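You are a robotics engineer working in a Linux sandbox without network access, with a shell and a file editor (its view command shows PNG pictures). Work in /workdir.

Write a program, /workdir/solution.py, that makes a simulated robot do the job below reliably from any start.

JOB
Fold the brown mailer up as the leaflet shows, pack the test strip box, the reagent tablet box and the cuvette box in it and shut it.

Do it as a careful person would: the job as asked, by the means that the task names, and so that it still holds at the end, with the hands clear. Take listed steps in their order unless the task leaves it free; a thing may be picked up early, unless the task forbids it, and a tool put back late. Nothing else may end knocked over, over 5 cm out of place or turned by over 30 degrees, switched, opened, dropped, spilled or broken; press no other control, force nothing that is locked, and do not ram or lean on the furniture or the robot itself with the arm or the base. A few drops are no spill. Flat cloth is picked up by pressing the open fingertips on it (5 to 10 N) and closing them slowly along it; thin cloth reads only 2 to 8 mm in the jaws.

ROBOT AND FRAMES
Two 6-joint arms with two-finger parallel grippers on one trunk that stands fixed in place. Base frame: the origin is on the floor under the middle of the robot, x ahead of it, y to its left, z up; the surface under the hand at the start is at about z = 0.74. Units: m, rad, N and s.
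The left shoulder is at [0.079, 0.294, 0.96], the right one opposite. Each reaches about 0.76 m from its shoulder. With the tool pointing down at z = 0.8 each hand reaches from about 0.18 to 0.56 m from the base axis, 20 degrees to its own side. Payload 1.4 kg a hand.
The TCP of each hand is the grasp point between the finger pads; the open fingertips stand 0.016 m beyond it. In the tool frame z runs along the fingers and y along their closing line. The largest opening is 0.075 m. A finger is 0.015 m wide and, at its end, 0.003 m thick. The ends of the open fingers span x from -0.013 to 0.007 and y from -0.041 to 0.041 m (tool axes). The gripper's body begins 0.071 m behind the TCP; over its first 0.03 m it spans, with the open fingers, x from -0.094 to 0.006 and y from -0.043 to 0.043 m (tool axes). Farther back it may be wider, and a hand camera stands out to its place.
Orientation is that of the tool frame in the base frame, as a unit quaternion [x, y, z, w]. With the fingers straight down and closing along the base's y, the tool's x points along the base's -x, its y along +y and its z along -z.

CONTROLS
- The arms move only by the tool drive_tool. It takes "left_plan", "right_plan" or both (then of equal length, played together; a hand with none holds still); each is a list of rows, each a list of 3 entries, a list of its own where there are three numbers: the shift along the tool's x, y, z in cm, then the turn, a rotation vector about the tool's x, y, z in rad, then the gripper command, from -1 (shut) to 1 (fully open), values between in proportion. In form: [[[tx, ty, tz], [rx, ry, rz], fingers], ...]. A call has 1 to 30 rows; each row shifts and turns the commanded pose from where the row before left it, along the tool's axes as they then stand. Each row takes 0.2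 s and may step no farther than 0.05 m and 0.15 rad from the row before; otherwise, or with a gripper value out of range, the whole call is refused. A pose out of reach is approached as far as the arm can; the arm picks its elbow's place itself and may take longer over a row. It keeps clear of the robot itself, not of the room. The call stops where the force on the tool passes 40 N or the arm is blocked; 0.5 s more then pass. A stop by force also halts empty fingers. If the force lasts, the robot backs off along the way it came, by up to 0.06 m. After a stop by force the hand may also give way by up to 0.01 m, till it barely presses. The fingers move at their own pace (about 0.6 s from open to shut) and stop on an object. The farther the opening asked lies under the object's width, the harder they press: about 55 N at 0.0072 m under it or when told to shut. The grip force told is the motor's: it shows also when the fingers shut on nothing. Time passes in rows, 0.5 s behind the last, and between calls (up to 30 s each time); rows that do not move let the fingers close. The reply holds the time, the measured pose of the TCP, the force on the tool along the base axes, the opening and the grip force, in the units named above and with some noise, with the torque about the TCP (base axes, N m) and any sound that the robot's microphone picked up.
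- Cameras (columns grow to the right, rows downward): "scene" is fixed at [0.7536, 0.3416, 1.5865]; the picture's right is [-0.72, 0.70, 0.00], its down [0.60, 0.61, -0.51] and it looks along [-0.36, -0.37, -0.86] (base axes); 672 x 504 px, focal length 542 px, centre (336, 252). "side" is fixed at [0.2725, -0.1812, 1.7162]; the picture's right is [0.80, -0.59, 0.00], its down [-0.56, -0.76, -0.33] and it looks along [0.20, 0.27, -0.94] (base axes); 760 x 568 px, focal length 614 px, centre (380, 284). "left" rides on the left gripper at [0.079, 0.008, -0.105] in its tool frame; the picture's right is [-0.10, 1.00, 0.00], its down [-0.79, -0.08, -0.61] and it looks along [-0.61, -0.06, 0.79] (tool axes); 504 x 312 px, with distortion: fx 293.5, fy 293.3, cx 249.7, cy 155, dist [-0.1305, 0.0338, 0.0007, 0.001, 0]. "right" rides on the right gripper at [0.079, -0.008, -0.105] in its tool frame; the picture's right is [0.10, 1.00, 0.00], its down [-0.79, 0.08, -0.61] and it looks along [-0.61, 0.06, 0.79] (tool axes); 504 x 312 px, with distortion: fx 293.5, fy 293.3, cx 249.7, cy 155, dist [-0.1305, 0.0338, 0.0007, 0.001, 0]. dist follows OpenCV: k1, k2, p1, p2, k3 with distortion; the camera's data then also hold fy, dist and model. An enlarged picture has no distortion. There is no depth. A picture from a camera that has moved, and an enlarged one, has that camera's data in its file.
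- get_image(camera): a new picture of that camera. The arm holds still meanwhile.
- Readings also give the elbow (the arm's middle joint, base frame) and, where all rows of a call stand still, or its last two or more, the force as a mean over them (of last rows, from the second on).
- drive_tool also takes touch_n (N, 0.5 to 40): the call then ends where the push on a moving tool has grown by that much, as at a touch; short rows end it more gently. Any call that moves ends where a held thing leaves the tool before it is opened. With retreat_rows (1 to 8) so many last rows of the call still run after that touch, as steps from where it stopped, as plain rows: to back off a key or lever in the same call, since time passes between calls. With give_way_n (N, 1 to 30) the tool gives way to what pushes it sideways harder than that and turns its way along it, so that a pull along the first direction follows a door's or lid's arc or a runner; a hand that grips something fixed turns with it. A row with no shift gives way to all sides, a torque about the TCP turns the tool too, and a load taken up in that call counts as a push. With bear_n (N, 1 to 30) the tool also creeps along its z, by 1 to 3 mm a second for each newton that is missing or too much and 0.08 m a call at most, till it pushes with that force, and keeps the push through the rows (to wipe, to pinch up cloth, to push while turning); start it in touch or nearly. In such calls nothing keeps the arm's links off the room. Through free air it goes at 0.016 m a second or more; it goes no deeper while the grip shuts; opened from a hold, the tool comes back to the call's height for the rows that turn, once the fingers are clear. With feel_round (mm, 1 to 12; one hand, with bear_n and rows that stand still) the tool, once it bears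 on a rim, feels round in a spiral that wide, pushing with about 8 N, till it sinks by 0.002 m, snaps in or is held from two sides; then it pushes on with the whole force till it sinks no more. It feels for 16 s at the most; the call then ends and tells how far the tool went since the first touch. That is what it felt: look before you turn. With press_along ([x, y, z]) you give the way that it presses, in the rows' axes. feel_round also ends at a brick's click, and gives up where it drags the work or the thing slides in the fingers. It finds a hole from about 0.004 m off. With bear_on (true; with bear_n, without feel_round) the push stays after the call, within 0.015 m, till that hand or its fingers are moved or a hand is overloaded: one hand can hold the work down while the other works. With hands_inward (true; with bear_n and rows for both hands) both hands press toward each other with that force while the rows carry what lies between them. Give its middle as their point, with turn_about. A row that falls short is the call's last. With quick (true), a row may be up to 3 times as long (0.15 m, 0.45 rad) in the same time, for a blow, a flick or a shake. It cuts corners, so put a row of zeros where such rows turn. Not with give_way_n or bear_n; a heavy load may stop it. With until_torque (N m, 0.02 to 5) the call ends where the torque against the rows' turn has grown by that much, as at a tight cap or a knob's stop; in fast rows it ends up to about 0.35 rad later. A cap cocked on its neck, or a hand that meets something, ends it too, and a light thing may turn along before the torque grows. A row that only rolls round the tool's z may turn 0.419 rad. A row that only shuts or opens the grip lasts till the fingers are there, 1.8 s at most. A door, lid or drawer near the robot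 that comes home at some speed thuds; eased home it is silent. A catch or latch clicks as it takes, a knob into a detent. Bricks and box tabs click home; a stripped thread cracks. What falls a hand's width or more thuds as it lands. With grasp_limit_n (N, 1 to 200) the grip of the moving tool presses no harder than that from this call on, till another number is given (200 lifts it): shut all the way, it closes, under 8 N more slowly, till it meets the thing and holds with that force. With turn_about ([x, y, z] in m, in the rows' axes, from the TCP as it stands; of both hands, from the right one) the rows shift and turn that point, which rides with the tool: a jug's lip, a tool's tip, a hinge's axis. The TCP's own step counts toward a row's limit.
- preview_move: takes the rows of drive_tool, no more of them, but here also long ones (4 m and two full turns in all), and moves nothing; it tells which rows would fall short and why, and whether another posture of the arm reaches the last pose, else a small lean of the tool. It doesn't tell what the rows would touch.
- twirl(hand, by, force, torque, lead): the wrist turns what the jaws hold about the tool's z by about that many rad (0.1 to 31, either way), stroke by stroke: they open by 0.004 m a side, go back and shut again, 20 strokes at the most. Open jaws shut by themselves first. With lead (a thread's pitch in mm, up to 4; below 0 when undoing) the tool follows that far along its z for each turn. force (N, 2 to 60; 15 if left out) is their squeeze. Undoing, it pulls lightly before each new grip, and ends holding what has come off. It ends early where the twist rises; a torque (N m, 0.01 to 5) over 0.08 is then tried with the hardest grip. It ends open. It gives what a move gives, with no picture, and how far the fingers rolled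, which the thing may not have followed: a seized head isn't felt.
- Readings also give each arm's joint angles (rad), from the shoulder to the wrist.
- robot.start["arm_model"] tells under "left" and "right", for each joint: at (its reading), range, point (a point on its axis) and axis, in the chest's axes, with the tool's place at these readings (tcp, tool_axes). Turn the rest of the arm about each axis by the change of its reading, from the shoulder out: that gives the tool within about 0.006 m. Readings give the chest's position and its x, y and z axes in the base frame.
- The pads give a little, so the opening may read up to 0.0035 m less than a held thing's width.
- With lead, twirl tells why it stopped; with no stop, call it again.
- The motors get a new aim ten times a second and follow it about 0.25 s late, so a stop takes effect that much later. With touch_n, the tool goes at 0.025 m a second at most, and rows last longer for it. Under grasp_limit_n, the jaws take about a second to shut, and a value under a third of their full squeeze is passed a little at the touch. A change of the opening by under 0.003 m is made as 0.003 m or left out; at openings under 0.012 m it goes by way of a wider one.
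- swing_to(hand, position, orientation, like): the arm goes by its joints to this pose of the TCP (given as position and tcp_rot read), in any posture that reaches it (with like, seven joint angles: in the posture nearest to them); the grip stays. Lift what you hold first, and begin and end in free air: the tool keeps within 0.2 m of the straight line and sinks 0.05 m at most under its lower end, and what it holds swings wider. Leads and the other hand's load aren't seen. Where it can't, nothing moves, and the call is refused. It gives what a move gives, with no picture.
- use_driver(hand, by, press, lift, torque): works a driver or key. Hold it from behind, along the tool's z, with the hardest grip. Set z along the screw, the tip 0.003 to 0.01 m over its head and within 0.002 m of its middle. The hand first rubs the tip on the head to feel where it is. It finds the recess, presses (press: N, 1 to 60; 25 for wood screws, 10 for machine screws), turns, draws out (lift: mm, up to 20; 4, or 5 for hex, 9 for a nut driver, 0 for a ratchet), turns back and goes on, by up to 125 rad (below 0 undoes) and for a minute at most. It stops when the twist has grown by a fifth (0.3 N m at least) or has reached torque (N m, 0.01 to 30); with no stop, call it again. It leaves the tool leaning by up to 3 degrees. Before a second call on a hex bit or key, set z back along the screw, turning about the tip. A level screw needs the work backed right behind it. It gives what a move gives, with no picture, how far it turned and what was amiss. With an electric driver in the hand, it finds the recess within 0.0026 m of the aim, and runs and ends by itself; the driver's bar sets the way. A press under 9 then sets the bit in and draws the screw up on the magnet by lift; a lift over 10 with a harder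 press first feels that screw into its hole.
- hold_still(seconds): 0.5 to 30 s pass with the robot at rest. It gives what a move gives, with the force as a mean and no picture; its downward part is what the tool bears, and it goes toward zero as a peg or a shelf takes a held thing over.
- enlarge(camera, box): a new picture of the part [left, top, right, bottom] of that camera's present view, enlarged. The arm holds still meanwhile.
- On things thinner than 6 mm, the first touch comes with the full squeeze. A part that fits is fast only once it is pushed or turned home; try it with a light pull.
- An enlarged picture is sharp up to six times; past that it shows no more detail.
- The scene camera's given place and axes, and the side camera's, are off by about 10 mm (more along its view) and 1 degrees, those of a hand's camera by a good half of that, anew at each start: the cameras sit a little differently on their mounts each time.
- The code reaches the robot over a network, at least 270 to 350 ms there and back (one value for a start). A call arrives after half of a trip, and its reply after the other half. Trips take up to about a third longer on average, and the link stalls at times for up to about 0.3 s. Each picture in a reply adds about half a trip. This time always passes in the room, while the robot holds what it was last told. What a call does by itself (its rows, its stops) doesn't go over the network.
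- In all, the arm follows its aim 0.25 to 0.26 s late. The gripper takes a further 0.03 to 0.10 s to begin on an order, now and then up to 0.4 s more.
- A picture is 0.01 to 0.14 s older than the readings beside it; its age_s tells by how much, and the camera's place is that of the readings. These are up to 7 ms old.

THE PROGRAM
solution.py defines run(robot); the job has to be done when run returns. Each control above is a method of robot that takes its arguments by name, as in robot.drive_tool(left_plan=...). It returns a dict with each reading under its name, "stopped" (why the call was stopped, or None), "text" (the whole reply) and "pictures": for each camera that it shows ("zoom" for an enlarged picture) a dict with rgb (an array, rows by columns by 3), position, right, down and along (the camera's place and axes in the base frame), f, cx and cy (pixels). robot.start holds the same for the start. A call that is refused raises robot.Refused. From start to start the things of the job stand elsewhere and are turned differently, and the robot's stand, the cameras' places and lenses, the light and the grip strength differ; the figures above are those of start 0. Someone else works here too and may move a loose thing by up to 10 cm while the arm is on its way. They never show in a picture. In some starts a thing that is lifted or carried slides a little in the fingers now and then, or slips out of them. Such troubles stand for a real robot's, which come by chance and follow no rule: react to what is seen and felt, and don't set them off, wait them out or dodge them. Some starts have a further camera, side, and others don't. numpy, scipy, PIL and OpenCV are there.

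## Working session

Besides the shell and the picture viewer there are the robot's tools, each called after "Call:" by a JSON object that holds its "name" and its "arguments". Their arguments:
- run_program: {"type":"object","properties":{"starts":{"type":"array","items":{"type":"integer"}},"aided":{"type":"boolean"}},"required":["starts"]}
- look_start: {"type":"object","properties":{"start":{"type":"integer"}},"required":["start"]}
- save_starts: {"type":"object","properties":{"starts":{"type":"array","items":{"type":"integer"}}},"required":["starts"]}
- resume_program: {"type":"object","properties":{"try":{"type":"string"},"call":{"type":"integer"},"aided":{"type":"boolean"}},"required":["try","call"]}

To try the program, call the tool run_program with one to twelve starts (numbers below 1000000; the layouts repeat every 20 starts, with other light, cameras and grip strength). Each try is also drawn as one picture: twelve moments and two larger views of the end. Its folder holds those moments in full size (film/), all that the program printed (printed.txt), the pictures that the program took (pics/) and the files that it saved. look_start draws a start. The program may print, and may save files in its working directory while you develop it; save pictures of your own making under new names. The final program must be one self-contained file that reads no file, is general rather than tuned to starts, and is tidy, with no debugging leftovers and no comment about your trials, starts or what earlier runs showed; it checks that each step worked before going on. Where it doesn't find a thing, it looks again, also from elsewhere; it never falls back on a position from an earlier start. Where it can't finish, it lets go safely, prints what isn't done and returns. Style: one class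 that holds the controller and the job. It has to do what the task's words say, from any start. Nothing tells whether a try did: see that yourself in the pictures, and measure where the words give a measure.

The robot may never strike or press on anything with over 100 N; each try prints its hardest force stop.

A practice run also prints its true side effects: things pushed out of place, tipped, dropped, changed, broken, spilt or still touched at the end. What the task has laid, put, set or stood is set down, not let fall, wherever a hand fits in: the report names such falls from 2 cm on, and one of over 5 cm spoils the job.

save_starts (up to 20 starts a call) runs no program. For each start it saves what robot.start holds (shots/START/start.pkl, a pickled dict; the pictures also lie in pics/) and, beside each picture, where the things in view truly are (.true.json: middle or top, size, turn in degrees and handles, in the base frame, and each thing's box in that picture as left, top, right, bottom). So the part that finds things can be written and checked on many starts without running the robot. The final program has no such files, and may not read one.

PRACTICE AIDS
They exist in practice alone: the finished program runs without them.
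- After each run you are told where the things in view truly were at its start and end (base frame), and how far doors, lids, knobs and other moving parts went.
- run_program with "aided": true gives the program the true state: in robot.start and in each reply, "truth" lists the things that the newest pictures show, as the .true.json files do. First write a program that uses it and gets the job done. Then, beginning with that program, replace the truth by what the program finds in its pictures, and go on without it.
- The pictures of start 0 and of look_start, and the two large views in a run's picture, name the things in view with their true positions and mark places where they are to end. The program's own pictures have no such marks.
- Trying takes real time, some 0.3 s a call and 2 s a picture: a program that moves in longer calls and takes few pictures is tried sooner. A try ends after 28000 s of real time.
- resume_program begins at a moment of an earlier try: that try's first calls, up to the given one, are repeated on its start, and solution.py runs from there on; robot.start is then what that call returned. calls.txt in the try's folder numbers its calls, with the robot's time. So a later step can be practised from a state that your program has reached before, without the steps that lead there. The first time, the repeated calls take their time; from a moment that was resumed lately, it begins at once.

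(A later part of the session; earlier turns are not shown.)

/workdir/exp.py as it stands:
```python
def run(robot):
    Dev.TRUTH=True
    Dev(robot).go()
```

```bash
cd /workdir; for s in 15 16; do sed -n '/== 2/,$p' runs/057_start$s/log.txt | grep -E "prise|overfold|wait" | head -32 | cut -c1-140; echo; done
```

```text
== 2 prise the back wall up: call 67 t 108 real 123
  #90 prise:963 |l [ 85 104   8] e[ 1.8  1.1 -0.1] F[ 3 -2 -1] g63.0 > 
  #91 prise:964 |l [ 83 103  -5] e[-0.3  0.1 -4.8] F[ 1 -1 26] g62.8 > 
  #92 prise:965 |l [ 86 103  -4] e[ 1.5  0.2 -4.8] F[-4  2 23] g54.1 > 
  #93 prise:966 |l [ 78 103   7] e[ -0.2   0.1 -11.8] F[-1  2  1] g27.5 stopped in row 5 (left hand): the held thing left the tool; the comm
  #104 prise:963 |l [ 78 103   4] e[-5.3  0.1 -4.2] F[-1  0  1] g63.0 > 
  #105 prise:964 |l [ 76 104  -4] e[-7.2  1.3 -4.3] F[-4 -1 31] g62.4 > 
  #106 prise:965 |l [ 92 104  -4] e[ 7.7  0.9 -4.8] F[ 1 -2 27] g25.7 > 
  #107 prise:966 |l [ 59 100  -2] e[-19.   -2.7 -20.3] F[ 4 -2  7] g0.2 > U=-17 V=-5 TH=3
  #108 wait > 
  #109 prise:968 |l [ 65 103  -1] e[-18.9  -0.2  -8.3] F[-1 -2 12] g0.0 > U=-15
  #110 prise:970 |l [ 72 106  50] e[-0.6  2.8 -6.3] F[ 2 -2 -2] g62.8 > U=-20
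  #120 prise:963 |l [ 79 102   7] e[-4.5 -1.1 -1.1] F[-4  4  1] g62.8 > 
  #121 prise:964 |l [ 79 104  -3] e[-4.3  0.7 -3.1] F[-4 -2 30] g62.2 > 
  #122 prise:965 |l [ 92 104  -4] e[ 7.6  0.7 -4.3] F[-1  0 26] g29.3 > 
  #123 prise:966 |l [ 58 101  -1] e[-20.   -2.2 -20.1] F[ 4  1 11] g0.1 > U=-14 V=-6 TH=2
  #124 wait > 
  #125 prise:968 |l [ 67 103  -1] e[-16.3   0.2  -7.9] F[-5  1  8] g1.0 > U=-11 V=-4
  #126 prise:970 |l [ 71 105  53] e[-1.7  2.  -3.4] F[ 0  0 -2] g62.6 > U=-16 V=-6 TH=4
X FAILED prise the back wall up Trouble('stopped in row 5 (left hand): the held thing left the tool; the commanded pose is now the measured 

== 2 prise the back wall up: call 67 t 106 real 121
  #79 prise:963 |l [ 84 102  11] e[ 0.8 -1.   2.8] F[0 0 2] g63.0 > 
  #80 prise:964 |l [ 83 101  -3] e[-0.5 -1.7 -3.4] F[ 2 -1 24] g62.7 > 
  #81 prise:965 |l [ 84 101  -3] e[ 0.4 -1.6 -3.3] F[ 2  0 24] g53.4 > 
  #82 prise:966 |l [ 57 102  -1] e[-20.9  -1.4 -19.4] F[ 3 -1 10] g0.0 > back=3 floor=3
  #83 wait > 
  #84 prise:968 |l [ 73 104   1] e[-11.1   0.5  -6.5] F[-6  4  6] g0.6 > U=10 V=3
  #85 prise:970 |l [ 73 104  57] e[0.4 0.5 1.2] F[ 5 -3 -1] g63.0 > U=3 V=-1 TH=2
  #95 prise:963 |l [ 84 102  13] e[ 0.9 -0.9  4.3] F[ 0 -1  2] g63.0 > 
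  #96 prise:964 |l [ 83 100  -3] e[ 0.  -2.7 -3.3] F[-1  1 23] g63.0 > floor=0
  #97 prise:965 |l [ 86 102  -3] e[ 1.7 -1.1 -3.7] F[-1 -1 23] g56.4 > floor=3
  #98 prise:966 |l [ 74 103  12] e[-4.2 -0.1 -7.1] F[ 6  0 19] g56.1 > back=36 lbe=-3 floor=0
  #99 wait > 
  #100 prise:968 |l [ 84 102   5] e[ 0.3 -1.3 -2.4] F[-2  1  6] g55.8 > back=13 lbe=-0
  #101 prise:970 |l [ 73 104  57] e[0.3 1.2 0.7] F[ 1  0 -1] g63.0 > lw=1 floor=12 U=3
  #115 wait > lw=31
== 4 prise the front wall up: call 126 t 216 real 264
  #127 prise:963 |l [-83 103  12] e[-0.3 -0.2  3.5] F[0 0 4] g63.0 > 
  #128 prise:964 |l [-91 101  -1] e[-8.1 -2.  -1.1] F[ 0 -1 21] g63.0 > 
  #129 prise:965 |l [-88 101  -1] e[-4.1 -1.6 -1.6] F[ 0 -1 20] g53.4 > 
  #130 prise:966 |l [-78 102  16] e[ 0.6 -1.  -2.8] F[-5  2 22] g52.8 > front=36 lfe=-2
  #131 wait > 
  #132 prise:968 |l [-83 101   6] e[ 0.5 -1.9 -1. ] F[-2  1  3] g21.0 stopped in row 4 (left hand): the held thing left the tool; the comman
  #154 overfold_front:1009 |l [36 25 46] e[0.1 0.3 0.9] F[-6  2  0] g0.0 |r [-122    8   54] e[0.6 1.5 0.2] F[0 0 2] g0.0 > 
  #155 overfold_front:1010 |l [24  3 -1] e[-6.4  2.7 -3.2] F[ 2 -1 24] g0.0 |r [-121    7    4] e[1.1 1.  0.4] F[0 0 2] g0.0 > 
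  #156 overfold_front:1011 |r [-113    7    5] e[1.1 1.  0.7] F[-3 -1  1] g0.0 > 
  #157 overfold_front:1012 |r [-15  -6  24] e[ 0.8 -8.1 -4. ] F[ 0 -1  2] g0.0 > front=47
  #158 wait > 
  #159 overfold_front:1015 |r [-94 -18 101] e[-0.   1.1 -1.4] F[ 1  4 -3] g0.0 > 
  #160 overfold_front:1017 |l [36 24 45] e[-0.3 -0.5  0.4] F[ 4 -3 -1] g0.0 > 
  #170 overfold_front:1009 |l [35 25 46] e[-0.8  0.4  1.3] F[-6  3  0] g0.0 |r [-106    7   86] e[-0.7  0.5  0.5] F[0 1 1] g0.0 > 
  #171 overfold_front:1010 |l [23  3 -1] e[-7.3  3.2 -3.2] F[ 3 -2 26] g0.0 |r [-105    8   36] e[0.3 1.6 0.5] F[0 0 2] g0.0 > 
```

```bash
cd /workdir; ls; wc -l p1_geom.py p2_vision.py p3_ctrl.py p4_job.py dev.py exp.py; cat p1_geom.py
```

```text
__pycache__
build.sh
cal1.py
cal2.py
cal3.py
cal4.py
cal5.py
cal6.py
dev.py
exp.py
geo.py
k.py
l.sh
l2.sh
lib0.py
log.sh
montage.py
mos.py
mos2.py
off.py
old
p1_geom.py
p2_vision.py
p3_ctrl.py
p4_job.py
pics
rect.py
rect2.py
runs
shots
show.sh
solution.py
start0
t.py
top.py
v
vis.py
  193 p1_geom.py
  318 p2_vision.py
  251 p3_ctrl.py
  521 p4_job.py
   93 dev.py
    3 exp.py
 1379 total
"""Folds a roll-end mailer from its flat blank, packs three small boxes in it and shuts it.

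Lengths are in mm and angles in degrees. The mailer's own frame has its origin on the table under
the middle of the floor panel, u toward the lid, v to the left and z up.
"""
import contextlib
from functools import partial

import cv2
import numpy as np
from scipy.optimize import least_squares
from scipy.spatial.transform import Rotation

HANDS = ('left', 'right')
SIDE = {'left': 1, 'right': -1}
TABLE = 740.0
CARD = 3.0
TIP = 16.0
OPEN = 75.0
JOINTS = [0, 1, 3, 4, 5, 6]
U, V, Z = np.eye(3)
OTHER = {'left': 'right', 'right': 'left'}
BOXES = {'test strip box': (70, 42, 17), 'reagent tablet box': (66, 40, 18), 'cuvette box': (56, 44, 17)}
BASE = np.zeros(3)  # the place of the robot's own frame
PARKED = 430.0  # boxes wait this far to the side, clear of the folding
ROBOT_FRONT = 172.0  # the hands stay ahead of this x, clear of the robot's frame

# An arm's errors: joint offsets, turn and shift of its mount, turn and shift of its camera (rad, mm).
USUAL_ERRORS = np.r_[0, 0.018, 0, 0, 0, 0, 0, -0.0165, 0, 0, 0, -2.5, np.zeros(6)]
ERROR_SPREAD = np.r_[0.015, 0.008, 0.006, 0.06, 0.06, 0.05, 0.006, 0.006, 0.004, 18, 12, 3, [0.008] * 3, [4] * 3]
WRIST_SAG = (7e-5, 6e-5)  # rad per mm that the hand's weight hangs off the two wrist joints
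JOINT_STIFFNESS = np.array([300, 400, 250, 17, 15, 11]) * 1000.0  # N mm per rad
FINGER_ENDS = np.array([[5.1, 39.8, 15.5], [5.1, -39.8, 15.5]])  # as the hand's camera sees them
HAND_CORNERS = np.array([(x, k * y, z) for k in (1, -1) for x, y, z in (
    (-94, 55, -58), (100, 20, -116), (100, 20, -150), (-44, 60, -200))], float)  # from the fingertips

# Postures of the left hand for taking pictures: the fingertips' place, then heading and leans.
CALIBRATION = [((-40, 130, 160), (0, 0, 0)), ((0, 170, 70), (0, 0, 25)), ((110, 130, 60), (0, -20, 15)),
               ((30, 170, 80), (-90, 0, 0)), ((0, 125, 100), (45, 0, 10)), ((-50, 125, 70), (-20, -12, 0))]
OVERVIEW = [((300, 200, 230), (0, 0, 10)), ((400, 130, 200), (0, -15, 10)), ((300, 350, 230), (-60, 0, 10))]
SEARCH = [((385, y, 210), (-90, -10, 0)) for y in (470, 360, 250)] + [((420, 330, 200), (0, -15, 0))]
WATCH = [((-30, 160, 170), (0, -10, 20)), ((10, 170, 170), (-90, -10, 10)), ((-40, 190, 110), (-45, 0, 15))]

# The way of the finger that rolls a side wall: v, z, the leans, the opening and the push along v and z.
SIDE_ROLL = [(205, 9, -10, 56, 0, 0, 0), (198, 30, -12, 56, 0, -0.5, 1.5), (183, 56, -16, 56, 0, -1, 1.5),
             (160, 82, -20, 56, 30, -1.5, 1), (132, 98, -24, 56, 58, -2, 0.5), (104, 103, -28, 56, 60, -2.5, 0),
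             (84, 102, -28, 56, 60, -5, -1), (68, 97, -28, 54, 60, -4.5, -3), (54, 80, -28, 35, 56, -2, -5),
             (50, 62, -28, 18, 54, 0, -6), (50, 45, -28, 5, 52, 2, -6), (54, 28, -28, 0, 48, 3, -5),
             (56, 20, -28, 0, 46, 3, -3)]


def blank_panels():
    """Name -> (parent, point on the crease, crease axis, outline) for every panel of the blank.

    The floor's own crease stands for the whole mailer rocking on the foot of its back wall.
    """
    def both(half):
        return half + [(u, -v) for u, v in half[::-1]]

    panels = {
        'floor': (None, (54, 0), V, both([(-54, 98), (54, 98)])),
        'front': ('floor', (-54, 0), V, both([(-54, 95), (-114.5, 95)])),
        'back': ('floor', (54, 0), -V, both([(54, 95), (115, 95)])),
        'lid': ('back', (115, 0), -V, both([(115, 87), (220, 87)])),
        'flap': ('lid', (220, 0), -V, both([(220, 82), (253, 82), (263, 79), (271, 71), (273.7, 61)]))}
    ear = [(57, 95), (57.3, 140.5), (61, 144), (97.5, 144), (112.5, 120), (112.5, 95)]
    for hand, k in SIDE.items():
        for name, parent, crease, outline in (
                ('front ear', 'front', 95, [(-u, v) for u, v in ear]),
                ('back ear', 'back', 95, ear),
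                ('outer', 'floor', 98.3, [(-55, 98.3), (-55, 159.4), (55, 159.4), (55, 98.3)]),
                ('top', hand + ' outer', 159.4, [(-51.5, 159.4), (-51.5, 166), (51.5, 166), (51.5, 159.4)]),
                ('inner', hand + ' top', 166, [(-51.5, 166), (-47.7, 224.5), (47.7, 224.5), (51.5, 166)]),
                ('front tab', hand + ' inner', 224.5, [(-38.5, 224.5), (-36.5, 228), (-20.5, 228), (-18, 224.5)]),
                ('back tab', hand + ' inner', 224.5, [(38.5, 224.5), (36.5, 228), (20.5, 228), (18, 224.5)]),
                ('wing', 'lid', 87, [(117.5, 87), (121, 102), (129, 114), (143, 127), (162, 138.5),
                                     (195, 138.5), (212, 87)])):
            panels[f'{hand} {name}'] = (parent, (0, k * crease), k * U, [(u, k * v) for u, v in outline])
    return panels


PANELS = blank_panels()


def turn(vector):
    """The rotation matrix of a rotation vector in rad."""
    return cv2.Rodrigues(np.asarray(vector, float))[0]


def turn_vector(matrix):
    return Rotation.from_matrix(matrix).as_rotvec()


def about(axis, degrees):
    return turn(np.asarray(axis, float) * np.radians(degrees))


def cos_sin(degrees):
    return np.cos(np.radians(degrees)), np.sin(np.radians(degrees))


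def attitude(heading, lean_u=0, lean_v=0):
    """A tool orientation: the fingers flare toward heading, and the wrist leans toward u and v."""
    return about(V, lean_u) @ about(U, -lean_v) @ about(Z, heading) @ np.diag([-1.0, 1.0, -1.0])


def stance(hand, tip, angles, opening=None, push=None):
    """A station as given for the left hand, and its mirror image for the right one."""
    mirror = np.array([1, SIDE[hand], 1])
    return (mirror * tip, attitude(*np.multiply(angles, [SIDE[hand], 1, SIDE[hand]])), opening,
            None if push is None else mirror * push)


def shifted(station, shift):
    return (station[0] + shift, *station[1:3])


def backed(station, distance):
    return shifted(station, -distance * station[1][:, 2])


def closing_line(tool, toward):
    """The direction from the middle of the jaws to the finger that lies toward this side."""
    return tool[:, 1] * np.sign(tool[:, 1] @ toward)


def frame_of(place):
    """Rotation and origin of a thing that lies on the table at (x, y, yaw)."""
    return about(Z, place[2]), np.array([place[0], place[1], TABLE])


def panel_frames(folds):
    """Rotation and shift of each panel in the mailer's frame, given the angles of the creases."""
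    frames = {}
    for name, (parent, point, axis, _) in PANELS.items():
        rot, shift = frames.get(parent, (np.eye(3), np.zeros(3)))
        if folds.get(name):
            bend, pivot = about(axis, folds[name]), np.array([*point, CARD / 2])
            rot, shift = rot @ bend, shift + rot @ (pivot - bend @ pivot)
        frames[name] = rot, shift
    return frames


def on_panel(name, point, folds):
    """Where a point of the flat blank is with these folds, and which way its panel's inside faces."""
    rot, shift = panel_frames(folds)[name]
    return rot @ point + shift, rot[:, 2]


def chain(arm, joints):
    """TCP, tool axes, joint points and joint axes of the nominal arm at these joint angles."""
    rot, shift, points, axes = np.eye(3), np.zeros(3), [], []
    for point, axis, angle in zip(arm['points'], arm['axes'], joints - arm['at']):
        points.append(rot @ point + shift)
        axes.append(rot @ axis)
        step = turn(axis * angle)
        rot, shift = rot @ step, shift + rot @ (point - step @ point)
    return rot @ arm['tcp'] + shift, rot @ arm['tool'], np.array(points), np.array(axes)


def true_chain(arm, joints, errors):
    """Like chain, with the arm's errors: six joint offsets, then the turn and shift of its mount."""
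    tcp, tool, points, axes = chain(arm, joints)
    hand = tcp + tool @ [-35, 0, -85]
    sag = np.zeros(6)
    for j in (3, 4):
        sag[j] = WRIST_SAG[j - 3] * np.cross(hand - points[j], -Z) @ axes[j]
    tcp, tool, points, axes = chain(arm, joints + errors[:6] + sag)
    rot, foot = turn(errors[6:9]), arm['points'][0]
    shift = foot - rot @ foot + errors[9:12]
    return rot @ tcp + shift, rot @ tool, points @ rot.T + shift, axes @ rot.T


def solve_joints(forward, tcp, tool, joints):
    """The joint angles near the given ones at which forward() gives this pose, and the miss in mm."""
    for _ in range(40):
        at, rot, points, axes = forward(joints)
        miss = np.r_[tcp - at, 200 * turn_vector(tool @ rot.T)]
        if np.linalg.norm(miss) < 0.02:
            break
        slope = np.r_[np.cross(axes, at - points).T, 200 * axes.T]
        step = np.linalg.solve(slope.T @ slope + 10 * np.eye(6), slope.T @ miss)
        joints = joints + step * min(1, 0.4 / np.abs(step).max())
    return joints, np.linalg.norm(miss)


def nominal_arm(model, chest):
    axes = np.array(model['axis'])[JOINTS]
    return {'at': np.array(model['at'])[JOINTS], 'range': np.array(model['range'])[JOINTS],
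            'axes': axes / np.linalg.norm(axes, axis=1, keepdims=True),
            'points': (np.array(model['point'])[JOINTS] + chest) * 1000,
            'tcp': (np.array(model['tcp']) + chest) * 1000,
            'tool': Rotation.from_matrix(np.array(model['tool_axes']).T).as_matrix()}
```

```bash
cd /workdir; cat p3_ctrl.py; cat dev.py; cat l.sh build.sh
```

```text
class Trouble(Exception):
    """A step of the job could not be done."""


class Interrupted(Trouble):
    """A move did not go as planned; the step can be tried again."""


class MailerPacker:
    """The controller of both arms, and the job."""

    def __init__(self, robot):
        self.robot = robot
        self.reading = robot.start
        chest = np.array(robot.start['chest position'])
        self.arms = {hand: nominal_arm(robot.start['arm_model'][hand], chest) for hand in HANDS}
        self.errors = {hand: USUAL_ERRORS.copy() for hand in HANDS}
        self.aim = {hand: self.read_pose(hand) for hand in HANDS}
        self.opening = {hand: self.gap(hand) for hand in HANDS}
        self.place = None
        self.folds = dict.fromkeys(PANELS, 0.0)
        self.free_depth = None
        self.boxes = {}

    # ---- Where the hands are

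    def read_pose(self, hand):
        return (np.array(self.reading[hand + '_position']) * 1000,
                Rotation.from_quat(self.reading[hand + '_tcp_rot']).as_matrix())

    def gap(self, hand):
        return self.reading[hand + '_finger_gap'] * 1000

    def joints(self, hand):
        coarse = np.array(self.reading[hand + '_joint angles'])[JOINTS]
        return solve_joints(lambda q: chain(self.arms[hand], q), *self.read_pose(hand), coarse)[0]

    def pose(self, hand, place=None):
        """Where the middle between the fingertips truly is, and the attitude, in the mailer's frame."""
        tcp, tool = true_chain(self.arms[hand], self.joints(hand), self.errors[hand])[:2]
        rot, origin = frame_of(self.place if place is None else place)
        return rot.T @ (tcp + TIP * tool[:, 2] - origin), rot.T @ tool

    # ---- Moving

    def command_for(self, hand, tip, tool, push, joints, place):
        """The pose to command, and its joints, so that the fingertips stand at tip and exert push."""
        arm, errors = self.arms[hand], self.errors[hand]
        rot, origin = frame_of(place)
        tip, tool = rot @ tip + origin, rot @ tool
        joints = solve_joints(lambda q: true_chain(arm, q, errors), tip - TIP * tool[:, 2], tool, joints)[0]
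        points, axes = true_chain(arm, joints, errors)[2:]
        give = (np.cross(axes, tip - points) @ (rot @ push[:3]) + axes @ (rot @ push[3:])) / JOINT_STIFFNESS
        return chain(arm, joints + give)[:2], joints

    def can_reach(self, hand, station):
        """Whether a hand can take a station over the table, clear of the robot and of what stands behind."""
        arm, (tip, tool) = self.arms[hand], station[:2]
        joints, miss = solve_joints(lambda q: true_chain(arm, q, self.errors[hand]),
                                    tip + TABLE * Z - TIP * tool[:, 2], tool, self.joints(hand))
        margin = np.minimum(joints - arm['range'][:, 0], arm['range'][:, 1] - joints).min()
        x, y, z = (tip + HAND_CORNERS @ tool.T).T
        hits = (x < ROBOT_FRONT) & (z < 200) | (x > self.free_depth + 20) & (np.abs(y) < 280)
        return miss < 1 and margin > 0.06 and joints[2] > 0.4 and not hits.any()

    def move(self, left=None, right=None, step=45, spin=8, place=None, **options):
        """Drives each hand through its stations, both in step with each other.

        A station is (tip, attitude[, opening[, push]]). step and spin limit a row, in mm and degrees.
        """
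        place = self.place if place is None else place
        ways = {hand: [] if way is None else way if isinstance(way, list) else [way]
                for hand, way in zip(HANDS, (left, right))}
        joints, rows = {hand: self.joints(hand) for hand in HANDS}, {hand: [] for hand in HANDS}
        for k in range(max(map(len, ways.values()))):
            ends = dict(self.aim)
            for hand in HANDS:
                if k < len(ways[hand]):
                    tip, tool, opening, push = (*ways[hand][k], None, None)[:4]
                    push = np.r_[[] if push is None else push, np.zeros(6)][:6]
                    ends[hand], joints[hand] = self.command_for(hand, np.array(tip, float), tool, push,
                                                                joints[hand], place)
                    self.opening[hand] = self.opening[hand] if opening is None else opening
            shifts = {h: ends[h][0] + TIP * ends[h][1][:, 2] - self.aim[h][0] - TIP * self.aim[h][1][:, 2]
                      for h in HANDS}
            turns = {h: turn_vector(self.aim[h][1].T @ ends[h][1]) for h in HANDS}
            count = int(np.ceil(max(0.5, *(np.linalg.norm(shifts[h]) / step for h in HANDS),
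                                    *(np.degrees(np.linalg.norm(turns[h])) / spin for h in HANDS))))
            for hand in HANDS:
                for _ in range(count):
                    tcp, tool = self.aim[hand]
                    turned = tool @ turn(turns[hand] / count)
                    shift = shifts[hand] / count + TIP * (tool[:, 2] - turned[:, 2])
                    rows[hand].append([(tool.T @ shift / 10).tolist(), (turns[hand] / count).tolist(),
                                       float(np.clip(2 * self.opening[hand] / OPEN - 1, -1, 1))])
                    self.aim[hand] = tcp + shift, turned
        for k in range(0, len(rows['left']), 30):
            self.reading = self.robot.drive_tool(left_plan=rows['left'][k:k + 30],
                                                 right_plan=rows['right'][k:k + 30], **options)
            if self.reading['stopped'] or 'out of reach' in self.reading['text']:
                self.aim = {hand: self.read_pose(hand) for hand in HANDS}
                raise Interrupted(self.reading['stopped'] or 'a pose was out of reach')

    def drive(self, hand, way, **options):
        self.move(**{hand: way}, **options)

    def follow(self, hand, stations, drift):
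        """Drives through stations that shift by drift(), making up for what the hand gives way."""
        offset = np.zeros(3)
        for station in stations:
            self.drive(hand, (station[0] + drift() + offset, *station[1:]), step=8)
            offset += 0.7 * (station[0] + drift() - self.pose(hand)[0])
            offset *= min(1, 22 / np.linalg.norm(offset))

    def rider(self, hand, point):
        """A function that tells how far a point that rides with this hand has gone since now."""
        tip, tool = self.pose(hand)
        arm = tool.T @ (np.array(point) - tip)

        def drift():
            tip_now, tool_now = self.pose(hand)
            return tip_now + tool_now @ arm - point
        return drift

    def wait(self, seconds):
        self.reading = self.robot.hold_still(seconds=seconds)

    def let_go(self):
        """Opens both grips a little and draws the hands back along their fingers."""
        ways = {}
        for hand in HANDS:
            here = (*self.pose(hand, BASE), min(self.gap(hand) + 14, OPEN))
            ways[hand] = [here] * 3 + [backed(here, np.clip(170 - here[0][2], 0, 90))]
        with contextlib.suppress(Interrupted):
            self.move(**ways, place=BASE, step=20, grasp_limit_n=200)

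    def attempt(self, action, done, tries=3):
        """Repeats an action, which ends by looking at what it did, till its result is there."""
        reason = 'it did not take'
        for _ in range(tries):
            if done():
                return
            try:
                action()
            except Interrupted as trouble:
                reason = str(trouble)
                self.let_go()
                self.survey()
        if not done():
            raise Trouble(reason)

    # ---- Seeing

    def view_of(self, name, picture):
        """A picture with its camera's true pose and the maps that the fits use."""
        view = {key: picture[key] for key in ('rgb', 'f', 'fy', 'cx', 'cy', 'dist') if key in picture}
        view['rot'] = Rotation.from_matrix([picture['right'], picture['down'], picture['along']]).as_matrix()
        view['eye'] = np.array(picture['position']) * 1000
        view['brown'] = brownness(view['rgb'])
        view['hidden'] = np.zeros(view['brown'].shape, np.uint8)
        view['depth'] = 900.0
        if name in HANDS:
            tcp, tool = self.read_pose(name)
            view.update(depth=145.0, joints=self.joints(name),
                        mount=(view['rot'] @ tool, tool.T @ (view['eye'] - tcp)))
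            view['rot'], view['eye'] = self.hand_camera(name, view, self.errors[name])
            view['hidden'] = own_fingers(view['rgb']).astype(np.uint8)
            view['brown'][view['hidden'] > 0] = 0
        return view

    def hand_camera(self, hand, view, errors):
        tcp, tool = true_chain(self.arms[hand], view['joints'], errors)[:2]
        return view['mount'][0] @ turn(-errors[12:15]) @ tool.T, tcp + tool @ (view['mount'][1] + errors[15:])

    def look(self, name):
        reply = self.robot.get_image(camera=name)
        self.reading = {**self.reading, **reply}
        return self.view_of(name, reply['pictures'][name])

    def look_from(self, postures, hands=HANDS, place=None):
        """Pictures by the hands' cameras from these postures."""
        views = []
        for posture in postures:
            self.move(**{hand: [stance(hand, *posture, OPEN)] * 2 for hand in hands}, place=place)
            views += [self.look(hand) for hand in hands]
        return views

    def solve_errors(self, shots):
        """Finds both arms' errors and the blank's place from hand pictures fitted to the flat blank."""
        start, ends = self.place.copy(), {}
        for hand in HANDS:
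            views = [view for name, view, _, _ in shots if name == hand]
            light = np.percentile([view['rgb'].max(2) for view in views], 70, axis=0).astype(np.float32)
            rot, eye = views[0]['mount']
            ends[hand] = views[0], [fingertip_pixel(light, guess)
                                    for guess in to_pixels(views[0], (FINGER_ENDS - eye) @ rot.T)]

        def state(z):
            return ({hand: USUAL_ERRORS + ERROR_SPREAD * z[18 * k:][:18] for k, hand in enumerate(HANDS)},
                    start + z[36:] * [30, 30, 5])

        def misses(z):
            errors, place = state(z)
            true_rot, true_origin = frame_of(place)
            out = [z]
            for hand, view, (seen_rot, seen_origin), weight in shots:
                back = seen_rot @ true_rot.T
                rot, eye = self.hand_camera(hand, view, errors[hand])
                rot, eye = rot @ back.T, back @ (eye - true_origin) + seen_origin
                out.append(weight @ np.r_[turn_vector(view['rot'] @ rot.T),
                                          view['rot'] @ (eye + view['depth'] * rot[2] - view['eye'])
                                          - view['depth'] * Z])
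            for hand, (view, pixels) in ends.items():
                rot, eye = view['mount'][0] @ turn(-errors[hand][12:15]), view['mount'][1] + errors[hand][15:]
                out.append(2 * (to_pixels(view, (FINGER_ENDS - eye) @ rot.T) - pixels).ravel())
            return np.concatenate(out)

        result = least_squares(misses, np.zeros(39), loss='soft_l1', f_scale=2, max_nfev=15)
        self.errors, self.place = state(result.x)
        return result.cost / len(shots)

    def calibrate(self):
        """Looks at the flat blank from several postures to learn where the hands truly are."""
        level = np.array([np.clip(self.place[0], 340, 380), self.place[1], 0])
        shots = []
        for posture in CALIBRATION:
            for hand, view in zip(HANDS, self.look_from([posture], place=level)):
                place = rough_fit([view], self.place, {})[0]
                fit = fit_mailer([view], place, {}, [1e-3] * 3, camera_doubt=(4.5, 15), reach=24)
                if fit and fit['count'] > 70:
                    spread = 2 * fit['spread'][3:, 3:] + np.diag([np.radians(0.1) ** 2] * 3 + [0.16] * 3)
                    shots.append((hand, fit['views'][0], frame_of(place),
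                                  np.linalg.cholesky(np.linalg.inv(spread)).T))
        return (all(sum(shot[0] == hand for shot in shots) >= 4 for hand in HANDS)
                and self.solve_errors(shots) < 12)

    def survey(self, expected=None, hands=HANDS):
        """Looks at the mailer to find its place and folds; expected holds the creases just worked."""
        self.estimate(self.look_from(WATCH, hands), expected or {})

    def estimate(self, views, expected):
        guesses = [{**self.folds, **expected}] + [self.folds] * bool(expected)
        place, folds = max((rough_fit(views, self.place, folds, list(expected)) for folds in guesses),
                           key=lambda state: covered_card(views, *state))
        doubts = {name: 2 for name in ('front', 'back', 'lid')} | {name: 8 for name in expected}
        fit = fit_mailer(views, place, folds, [5, 5, 2], doubts, reach=10)
        if not fit:
            raise Trouble('the mailer is not where it was')
        self.place, self.folds = fit['place'], fit['folds']


# ======== development only
import pickle, time, os, sys, glob, traceback
np.set_printoptions(precision=1,suppress=True,linewidth=220)
LOG=open('log.txt','w');T0=time.time()
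def log(*a): LOG.write(' '.join(map(str,a))+'\n'); LOG.flush()
NM={'front wall':'front','back wall':'back','lid':'lid','tuck flap':'flap'}
for _h in HANDS: NM.update({f'{_h} front ear':f'{_h} front ear',f'{_h} back ear':f'{_h} back ear',f'{_h} outer wall':f'{_h} outer',f'{_h} wall top':f'{_h} top',f'{_h} inner wall':f'{_h} inner',f'{_h} lid wing':f'{_h} wing'})
def short(n): return ''.join(w[0] for w in n.split()) if ' ' in n else n
class Spy:
    def __init__(s,robot,n=0,truth={}): s.r=robot; s.start=robot.start; s.Refused=robot.Refused; s.n=n; s.truth={**truth,**{t['name']:t for t in robot.start.get('truth',[])}}
    def __getattr__(s,k):
        def f(**kw):
            s.n+=1; r=getattr(s.r,k)(**kw)
            s.truth.update({t['name']:t for t in r.get('truth') or []})
            return r
        return f
_fb=find_boxes
def find_boxes(view,name):
    R=_fb(view,name); t=DEV.tbox(name)
    if sys._getframe(1).f_code.co_name=='close_look' or sys._getframe(2).f_code.co_name=='close_look':
        log(f'B #{DEV.robot.n} {short(name)}',*[f'{r[0]:.2f} {r[1]} err {None if t is None else np.r_[(r[1]-t)[:2],((r[1]-t)[2]+90)%180-90]}' for r in R if r[0]>.4]); DEV.dump('box',dict(views=[view],name=name,truth=t))
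    elif name=='cuvette box': DEV.dump('far',dict(views=[view],truth={b:DEV.tbox(b) for b in BOXES}))
    return R
class Dev(MailerPacker):
    TRUTH=False; DUMP=True; TRIES=None
    def __init__(s,robot,ck=None):
        global DEV; DEV=s
        if ck:
            d=pickle.load(open('/workdir/runs/'+ck+'.pkl','rb')); s.__dict__.update(d); s.robot=Spy(robot,d['calls'],d.get('truth',{})); s.reading={**s.reading,**robot.start}
        else: super().__init__(Spy(robot)); s.bias=np.zeros(3); s.next=0
        s.last={}
    def save(s,name):
        d={k:v for k,v in s.__dict__.items() if k!='robot'}; d['calls']=s.robot.n; d['truth']=s.robot.truth; d['reading']={k:v for k,v in s.reading.items() if k!='pictures'}
        pickle.dump(d,open(name+'.pkl','wb'))
    def dump(s,kind,d):
        if s.DUMP:
            d['views']=[{k:(cv2.imencode('.png',x)[1] if k=='rgb' else x) for k,x in v.items() if k not in('brown','hidden')} for v in d['views']]
            pickle.dump(d,open(f'{kind}_{s.robot.n:03d}_{len(glob.glob(kind+"_*")):03d}.pkl','wb'))
    def tbox(s,name):
        t=s.robot.truth.get(name)
        if t: return np.array([t['centre'][0]*1000,t['centre'][1]*1000,(t['yaw']+90+180)%360-180])+s.bias
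    def tplace(s): return s.tbox('brown mailer')
    def tfolds(s): return {NM[n[13:]]:t['now'] for n,t in s.robot.truth.items() if 'now' in t}|({'floor':s.robot.truth['brown mailer']['tilt']} if s.robot.truth else {})
    def state(s):
        if s.tplace() is None or s.place is None: return ''
        t=s.robot.truth['brown mailer']; st={**s.tfolds(),**dict(zip(('U','V','TH'),s.in_mailer_frame(s.tplace())))}
        o=' '.join(f'{short(k)}={v:.0f}' for k,v in st.items() if abs(v-s.last.get(k,0))>1.2); s.last.update({k:v for k,v in st.items() if abs(v-s.last.get(k,0))>1.2}); return o
    def move(s,left=None,right=None,**kw):
        try: super().move(left,right,**kw)
        finally:
            f=sys._getframe(1)
            while f.f_code.co_name in('drive','follow','look_from','rest'): f=f.f_back
            o=f"  #{s.robot.n} {f.f_code.co_name}:{f.f_lineno}"
            for h,w in zip(HANDS,(left,right)):
                if w is not None:
                    w=w[-1] if isinstance(w,list) else w; p=s.pose(h,kw.get('place'))[0]
                    o+=f" |{h[0]} {p.round().astype(int)} e{p-w[0]} F{np.round(s.reading[h+'_wrist_force']).astype(int)} g{s.gap(h):.1f}"
            ex=[l[:150] for l in s.reading['text'].split('\n') if not (l.startswith(('left_','right_','time','chest','stops so')) or 'joints allow' in l)]
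            log(o,*ex,'>',s.state())
    def wait(s,seconds): super().wait(seconds); log(f'  #{s.robot.n} wait >',s.state())
    def command_for(s,hand,tip,tool,push,joints,place):
        r=super().command_for(hand,tip,tool,push,joints,place); q=r[1]; rg=s.arms[hand]['range']; m=np.degrees(np.minimum(q-rg[:,0],rg[:,1]-q))
        if m.min()<2 or q[2]<.4: log('  LIMIT',hand,tip,np.degrees(q).round())
        return r
    def let_go(s): log('X let_go',repr(sys.exc_info()[1])); super().let_go()
    def solve_errors(s,shots):
        p=s.place; c=super().solve_errors(shots)
        if s.tplace() is not None: s.bias=s.bias+s.place-s.tplace()
        log(f'C cost {c:.1f} shots {len(shots)} coarse {p} -> {s.place} bias {s.bias}'); return c
    def search(s):
        r=super().search(); log('B search',{short(k):(len(v),v[:1]) for k,v in r.items()}); return r
    def estimate(s,views,creases):
        p,f=s.place.copy(),dict(s.folds); s.dump('sv',dict(views=views,place=p,folds=f,creases=creases,tplace=s.tplace(),tfolds=s.tfolds())); t0=time.time()
        try: super().estimate(views,creases)
        except Trouble:
            log('X estimate failed')
            if not s.TRUTH: raise
        tf=s.tfolds()
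        log(f'S #{s.robot.n} {s.place} err {None if s.tplace() is None else s.place-s.tplace()}',' '.join(f'{short(k)}={v:.0f}'+(f'({s.folds[k]:.0f})' if abs(s.folds[k]-v)>2.5 else '') for k,v in tf.items() if abs(v)>2.5 or abs(s.folds[k])>2.5) if tf else {short(k):round(v) for k,v in s.folds.items() if abs(v)>2})
        if s.TRUTH: s.place=s.tplace(); s.folds.update(tf); s.folds['floor']*=s.folds['back']<30
        s.last.update(U=0,V=0,TH=0)
    def go(s,last=99):
        for i,(text,step) in enumerate(list(s.steps())):
            if s.next<=i<=last:
                log(f'== {i} {text}{s.free_depth if i==1 else str()}: call {s.robot.n} t {s.reading["time"]:.0f} real {time.time()-T0:.0f}'); s.next=i; s.save(f'ck{i}')
                try: step()
                except (Trouble,s.robot.Refused) as e: log('X FAILED',text,repr(e)); return
                except Exception: log('X',traceback.format_exc()); return
        s.next=last+1; s.save(f'ck{last+1}'); log(f'== end: call {s.robot.n} t {s.reading["time"]:.0f} real {time.time()-T0:.0f}')
        for b in BOXES:
            if s.tbox(b) is not None: log('E',b,s.in_mailer_frame(s.tbox(b)),s.robot.truth[b]['centre'][2],s.robot.truth[b]['tilt'])
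#!/bin/bash
# l.sh [run number] [egrep pattern]: the logs of a run's starts
n=${1:-$(ls runs | sort -V | tail -1 | cut -d_ -f1)}; [ "$n" = . ] && n=$(ls runs | sort -V | tail -1 | cut -d_ -f1)
for d in runs/${n}*; do echo "#### $d"; grep -E "${2:-^[^ ]|LIMIT|stopp|reach}" $d/log.txt | cut -c1-${W:-230}; cat $d/printed.txt; done
#!/bin/bash
cd /workdir; cat p1_geom.py p2_vision.py p3_ctrl.py p4_job.py dev.py ${1:-exp.py} > solution.py; python3 -m py_compile solution.py
```

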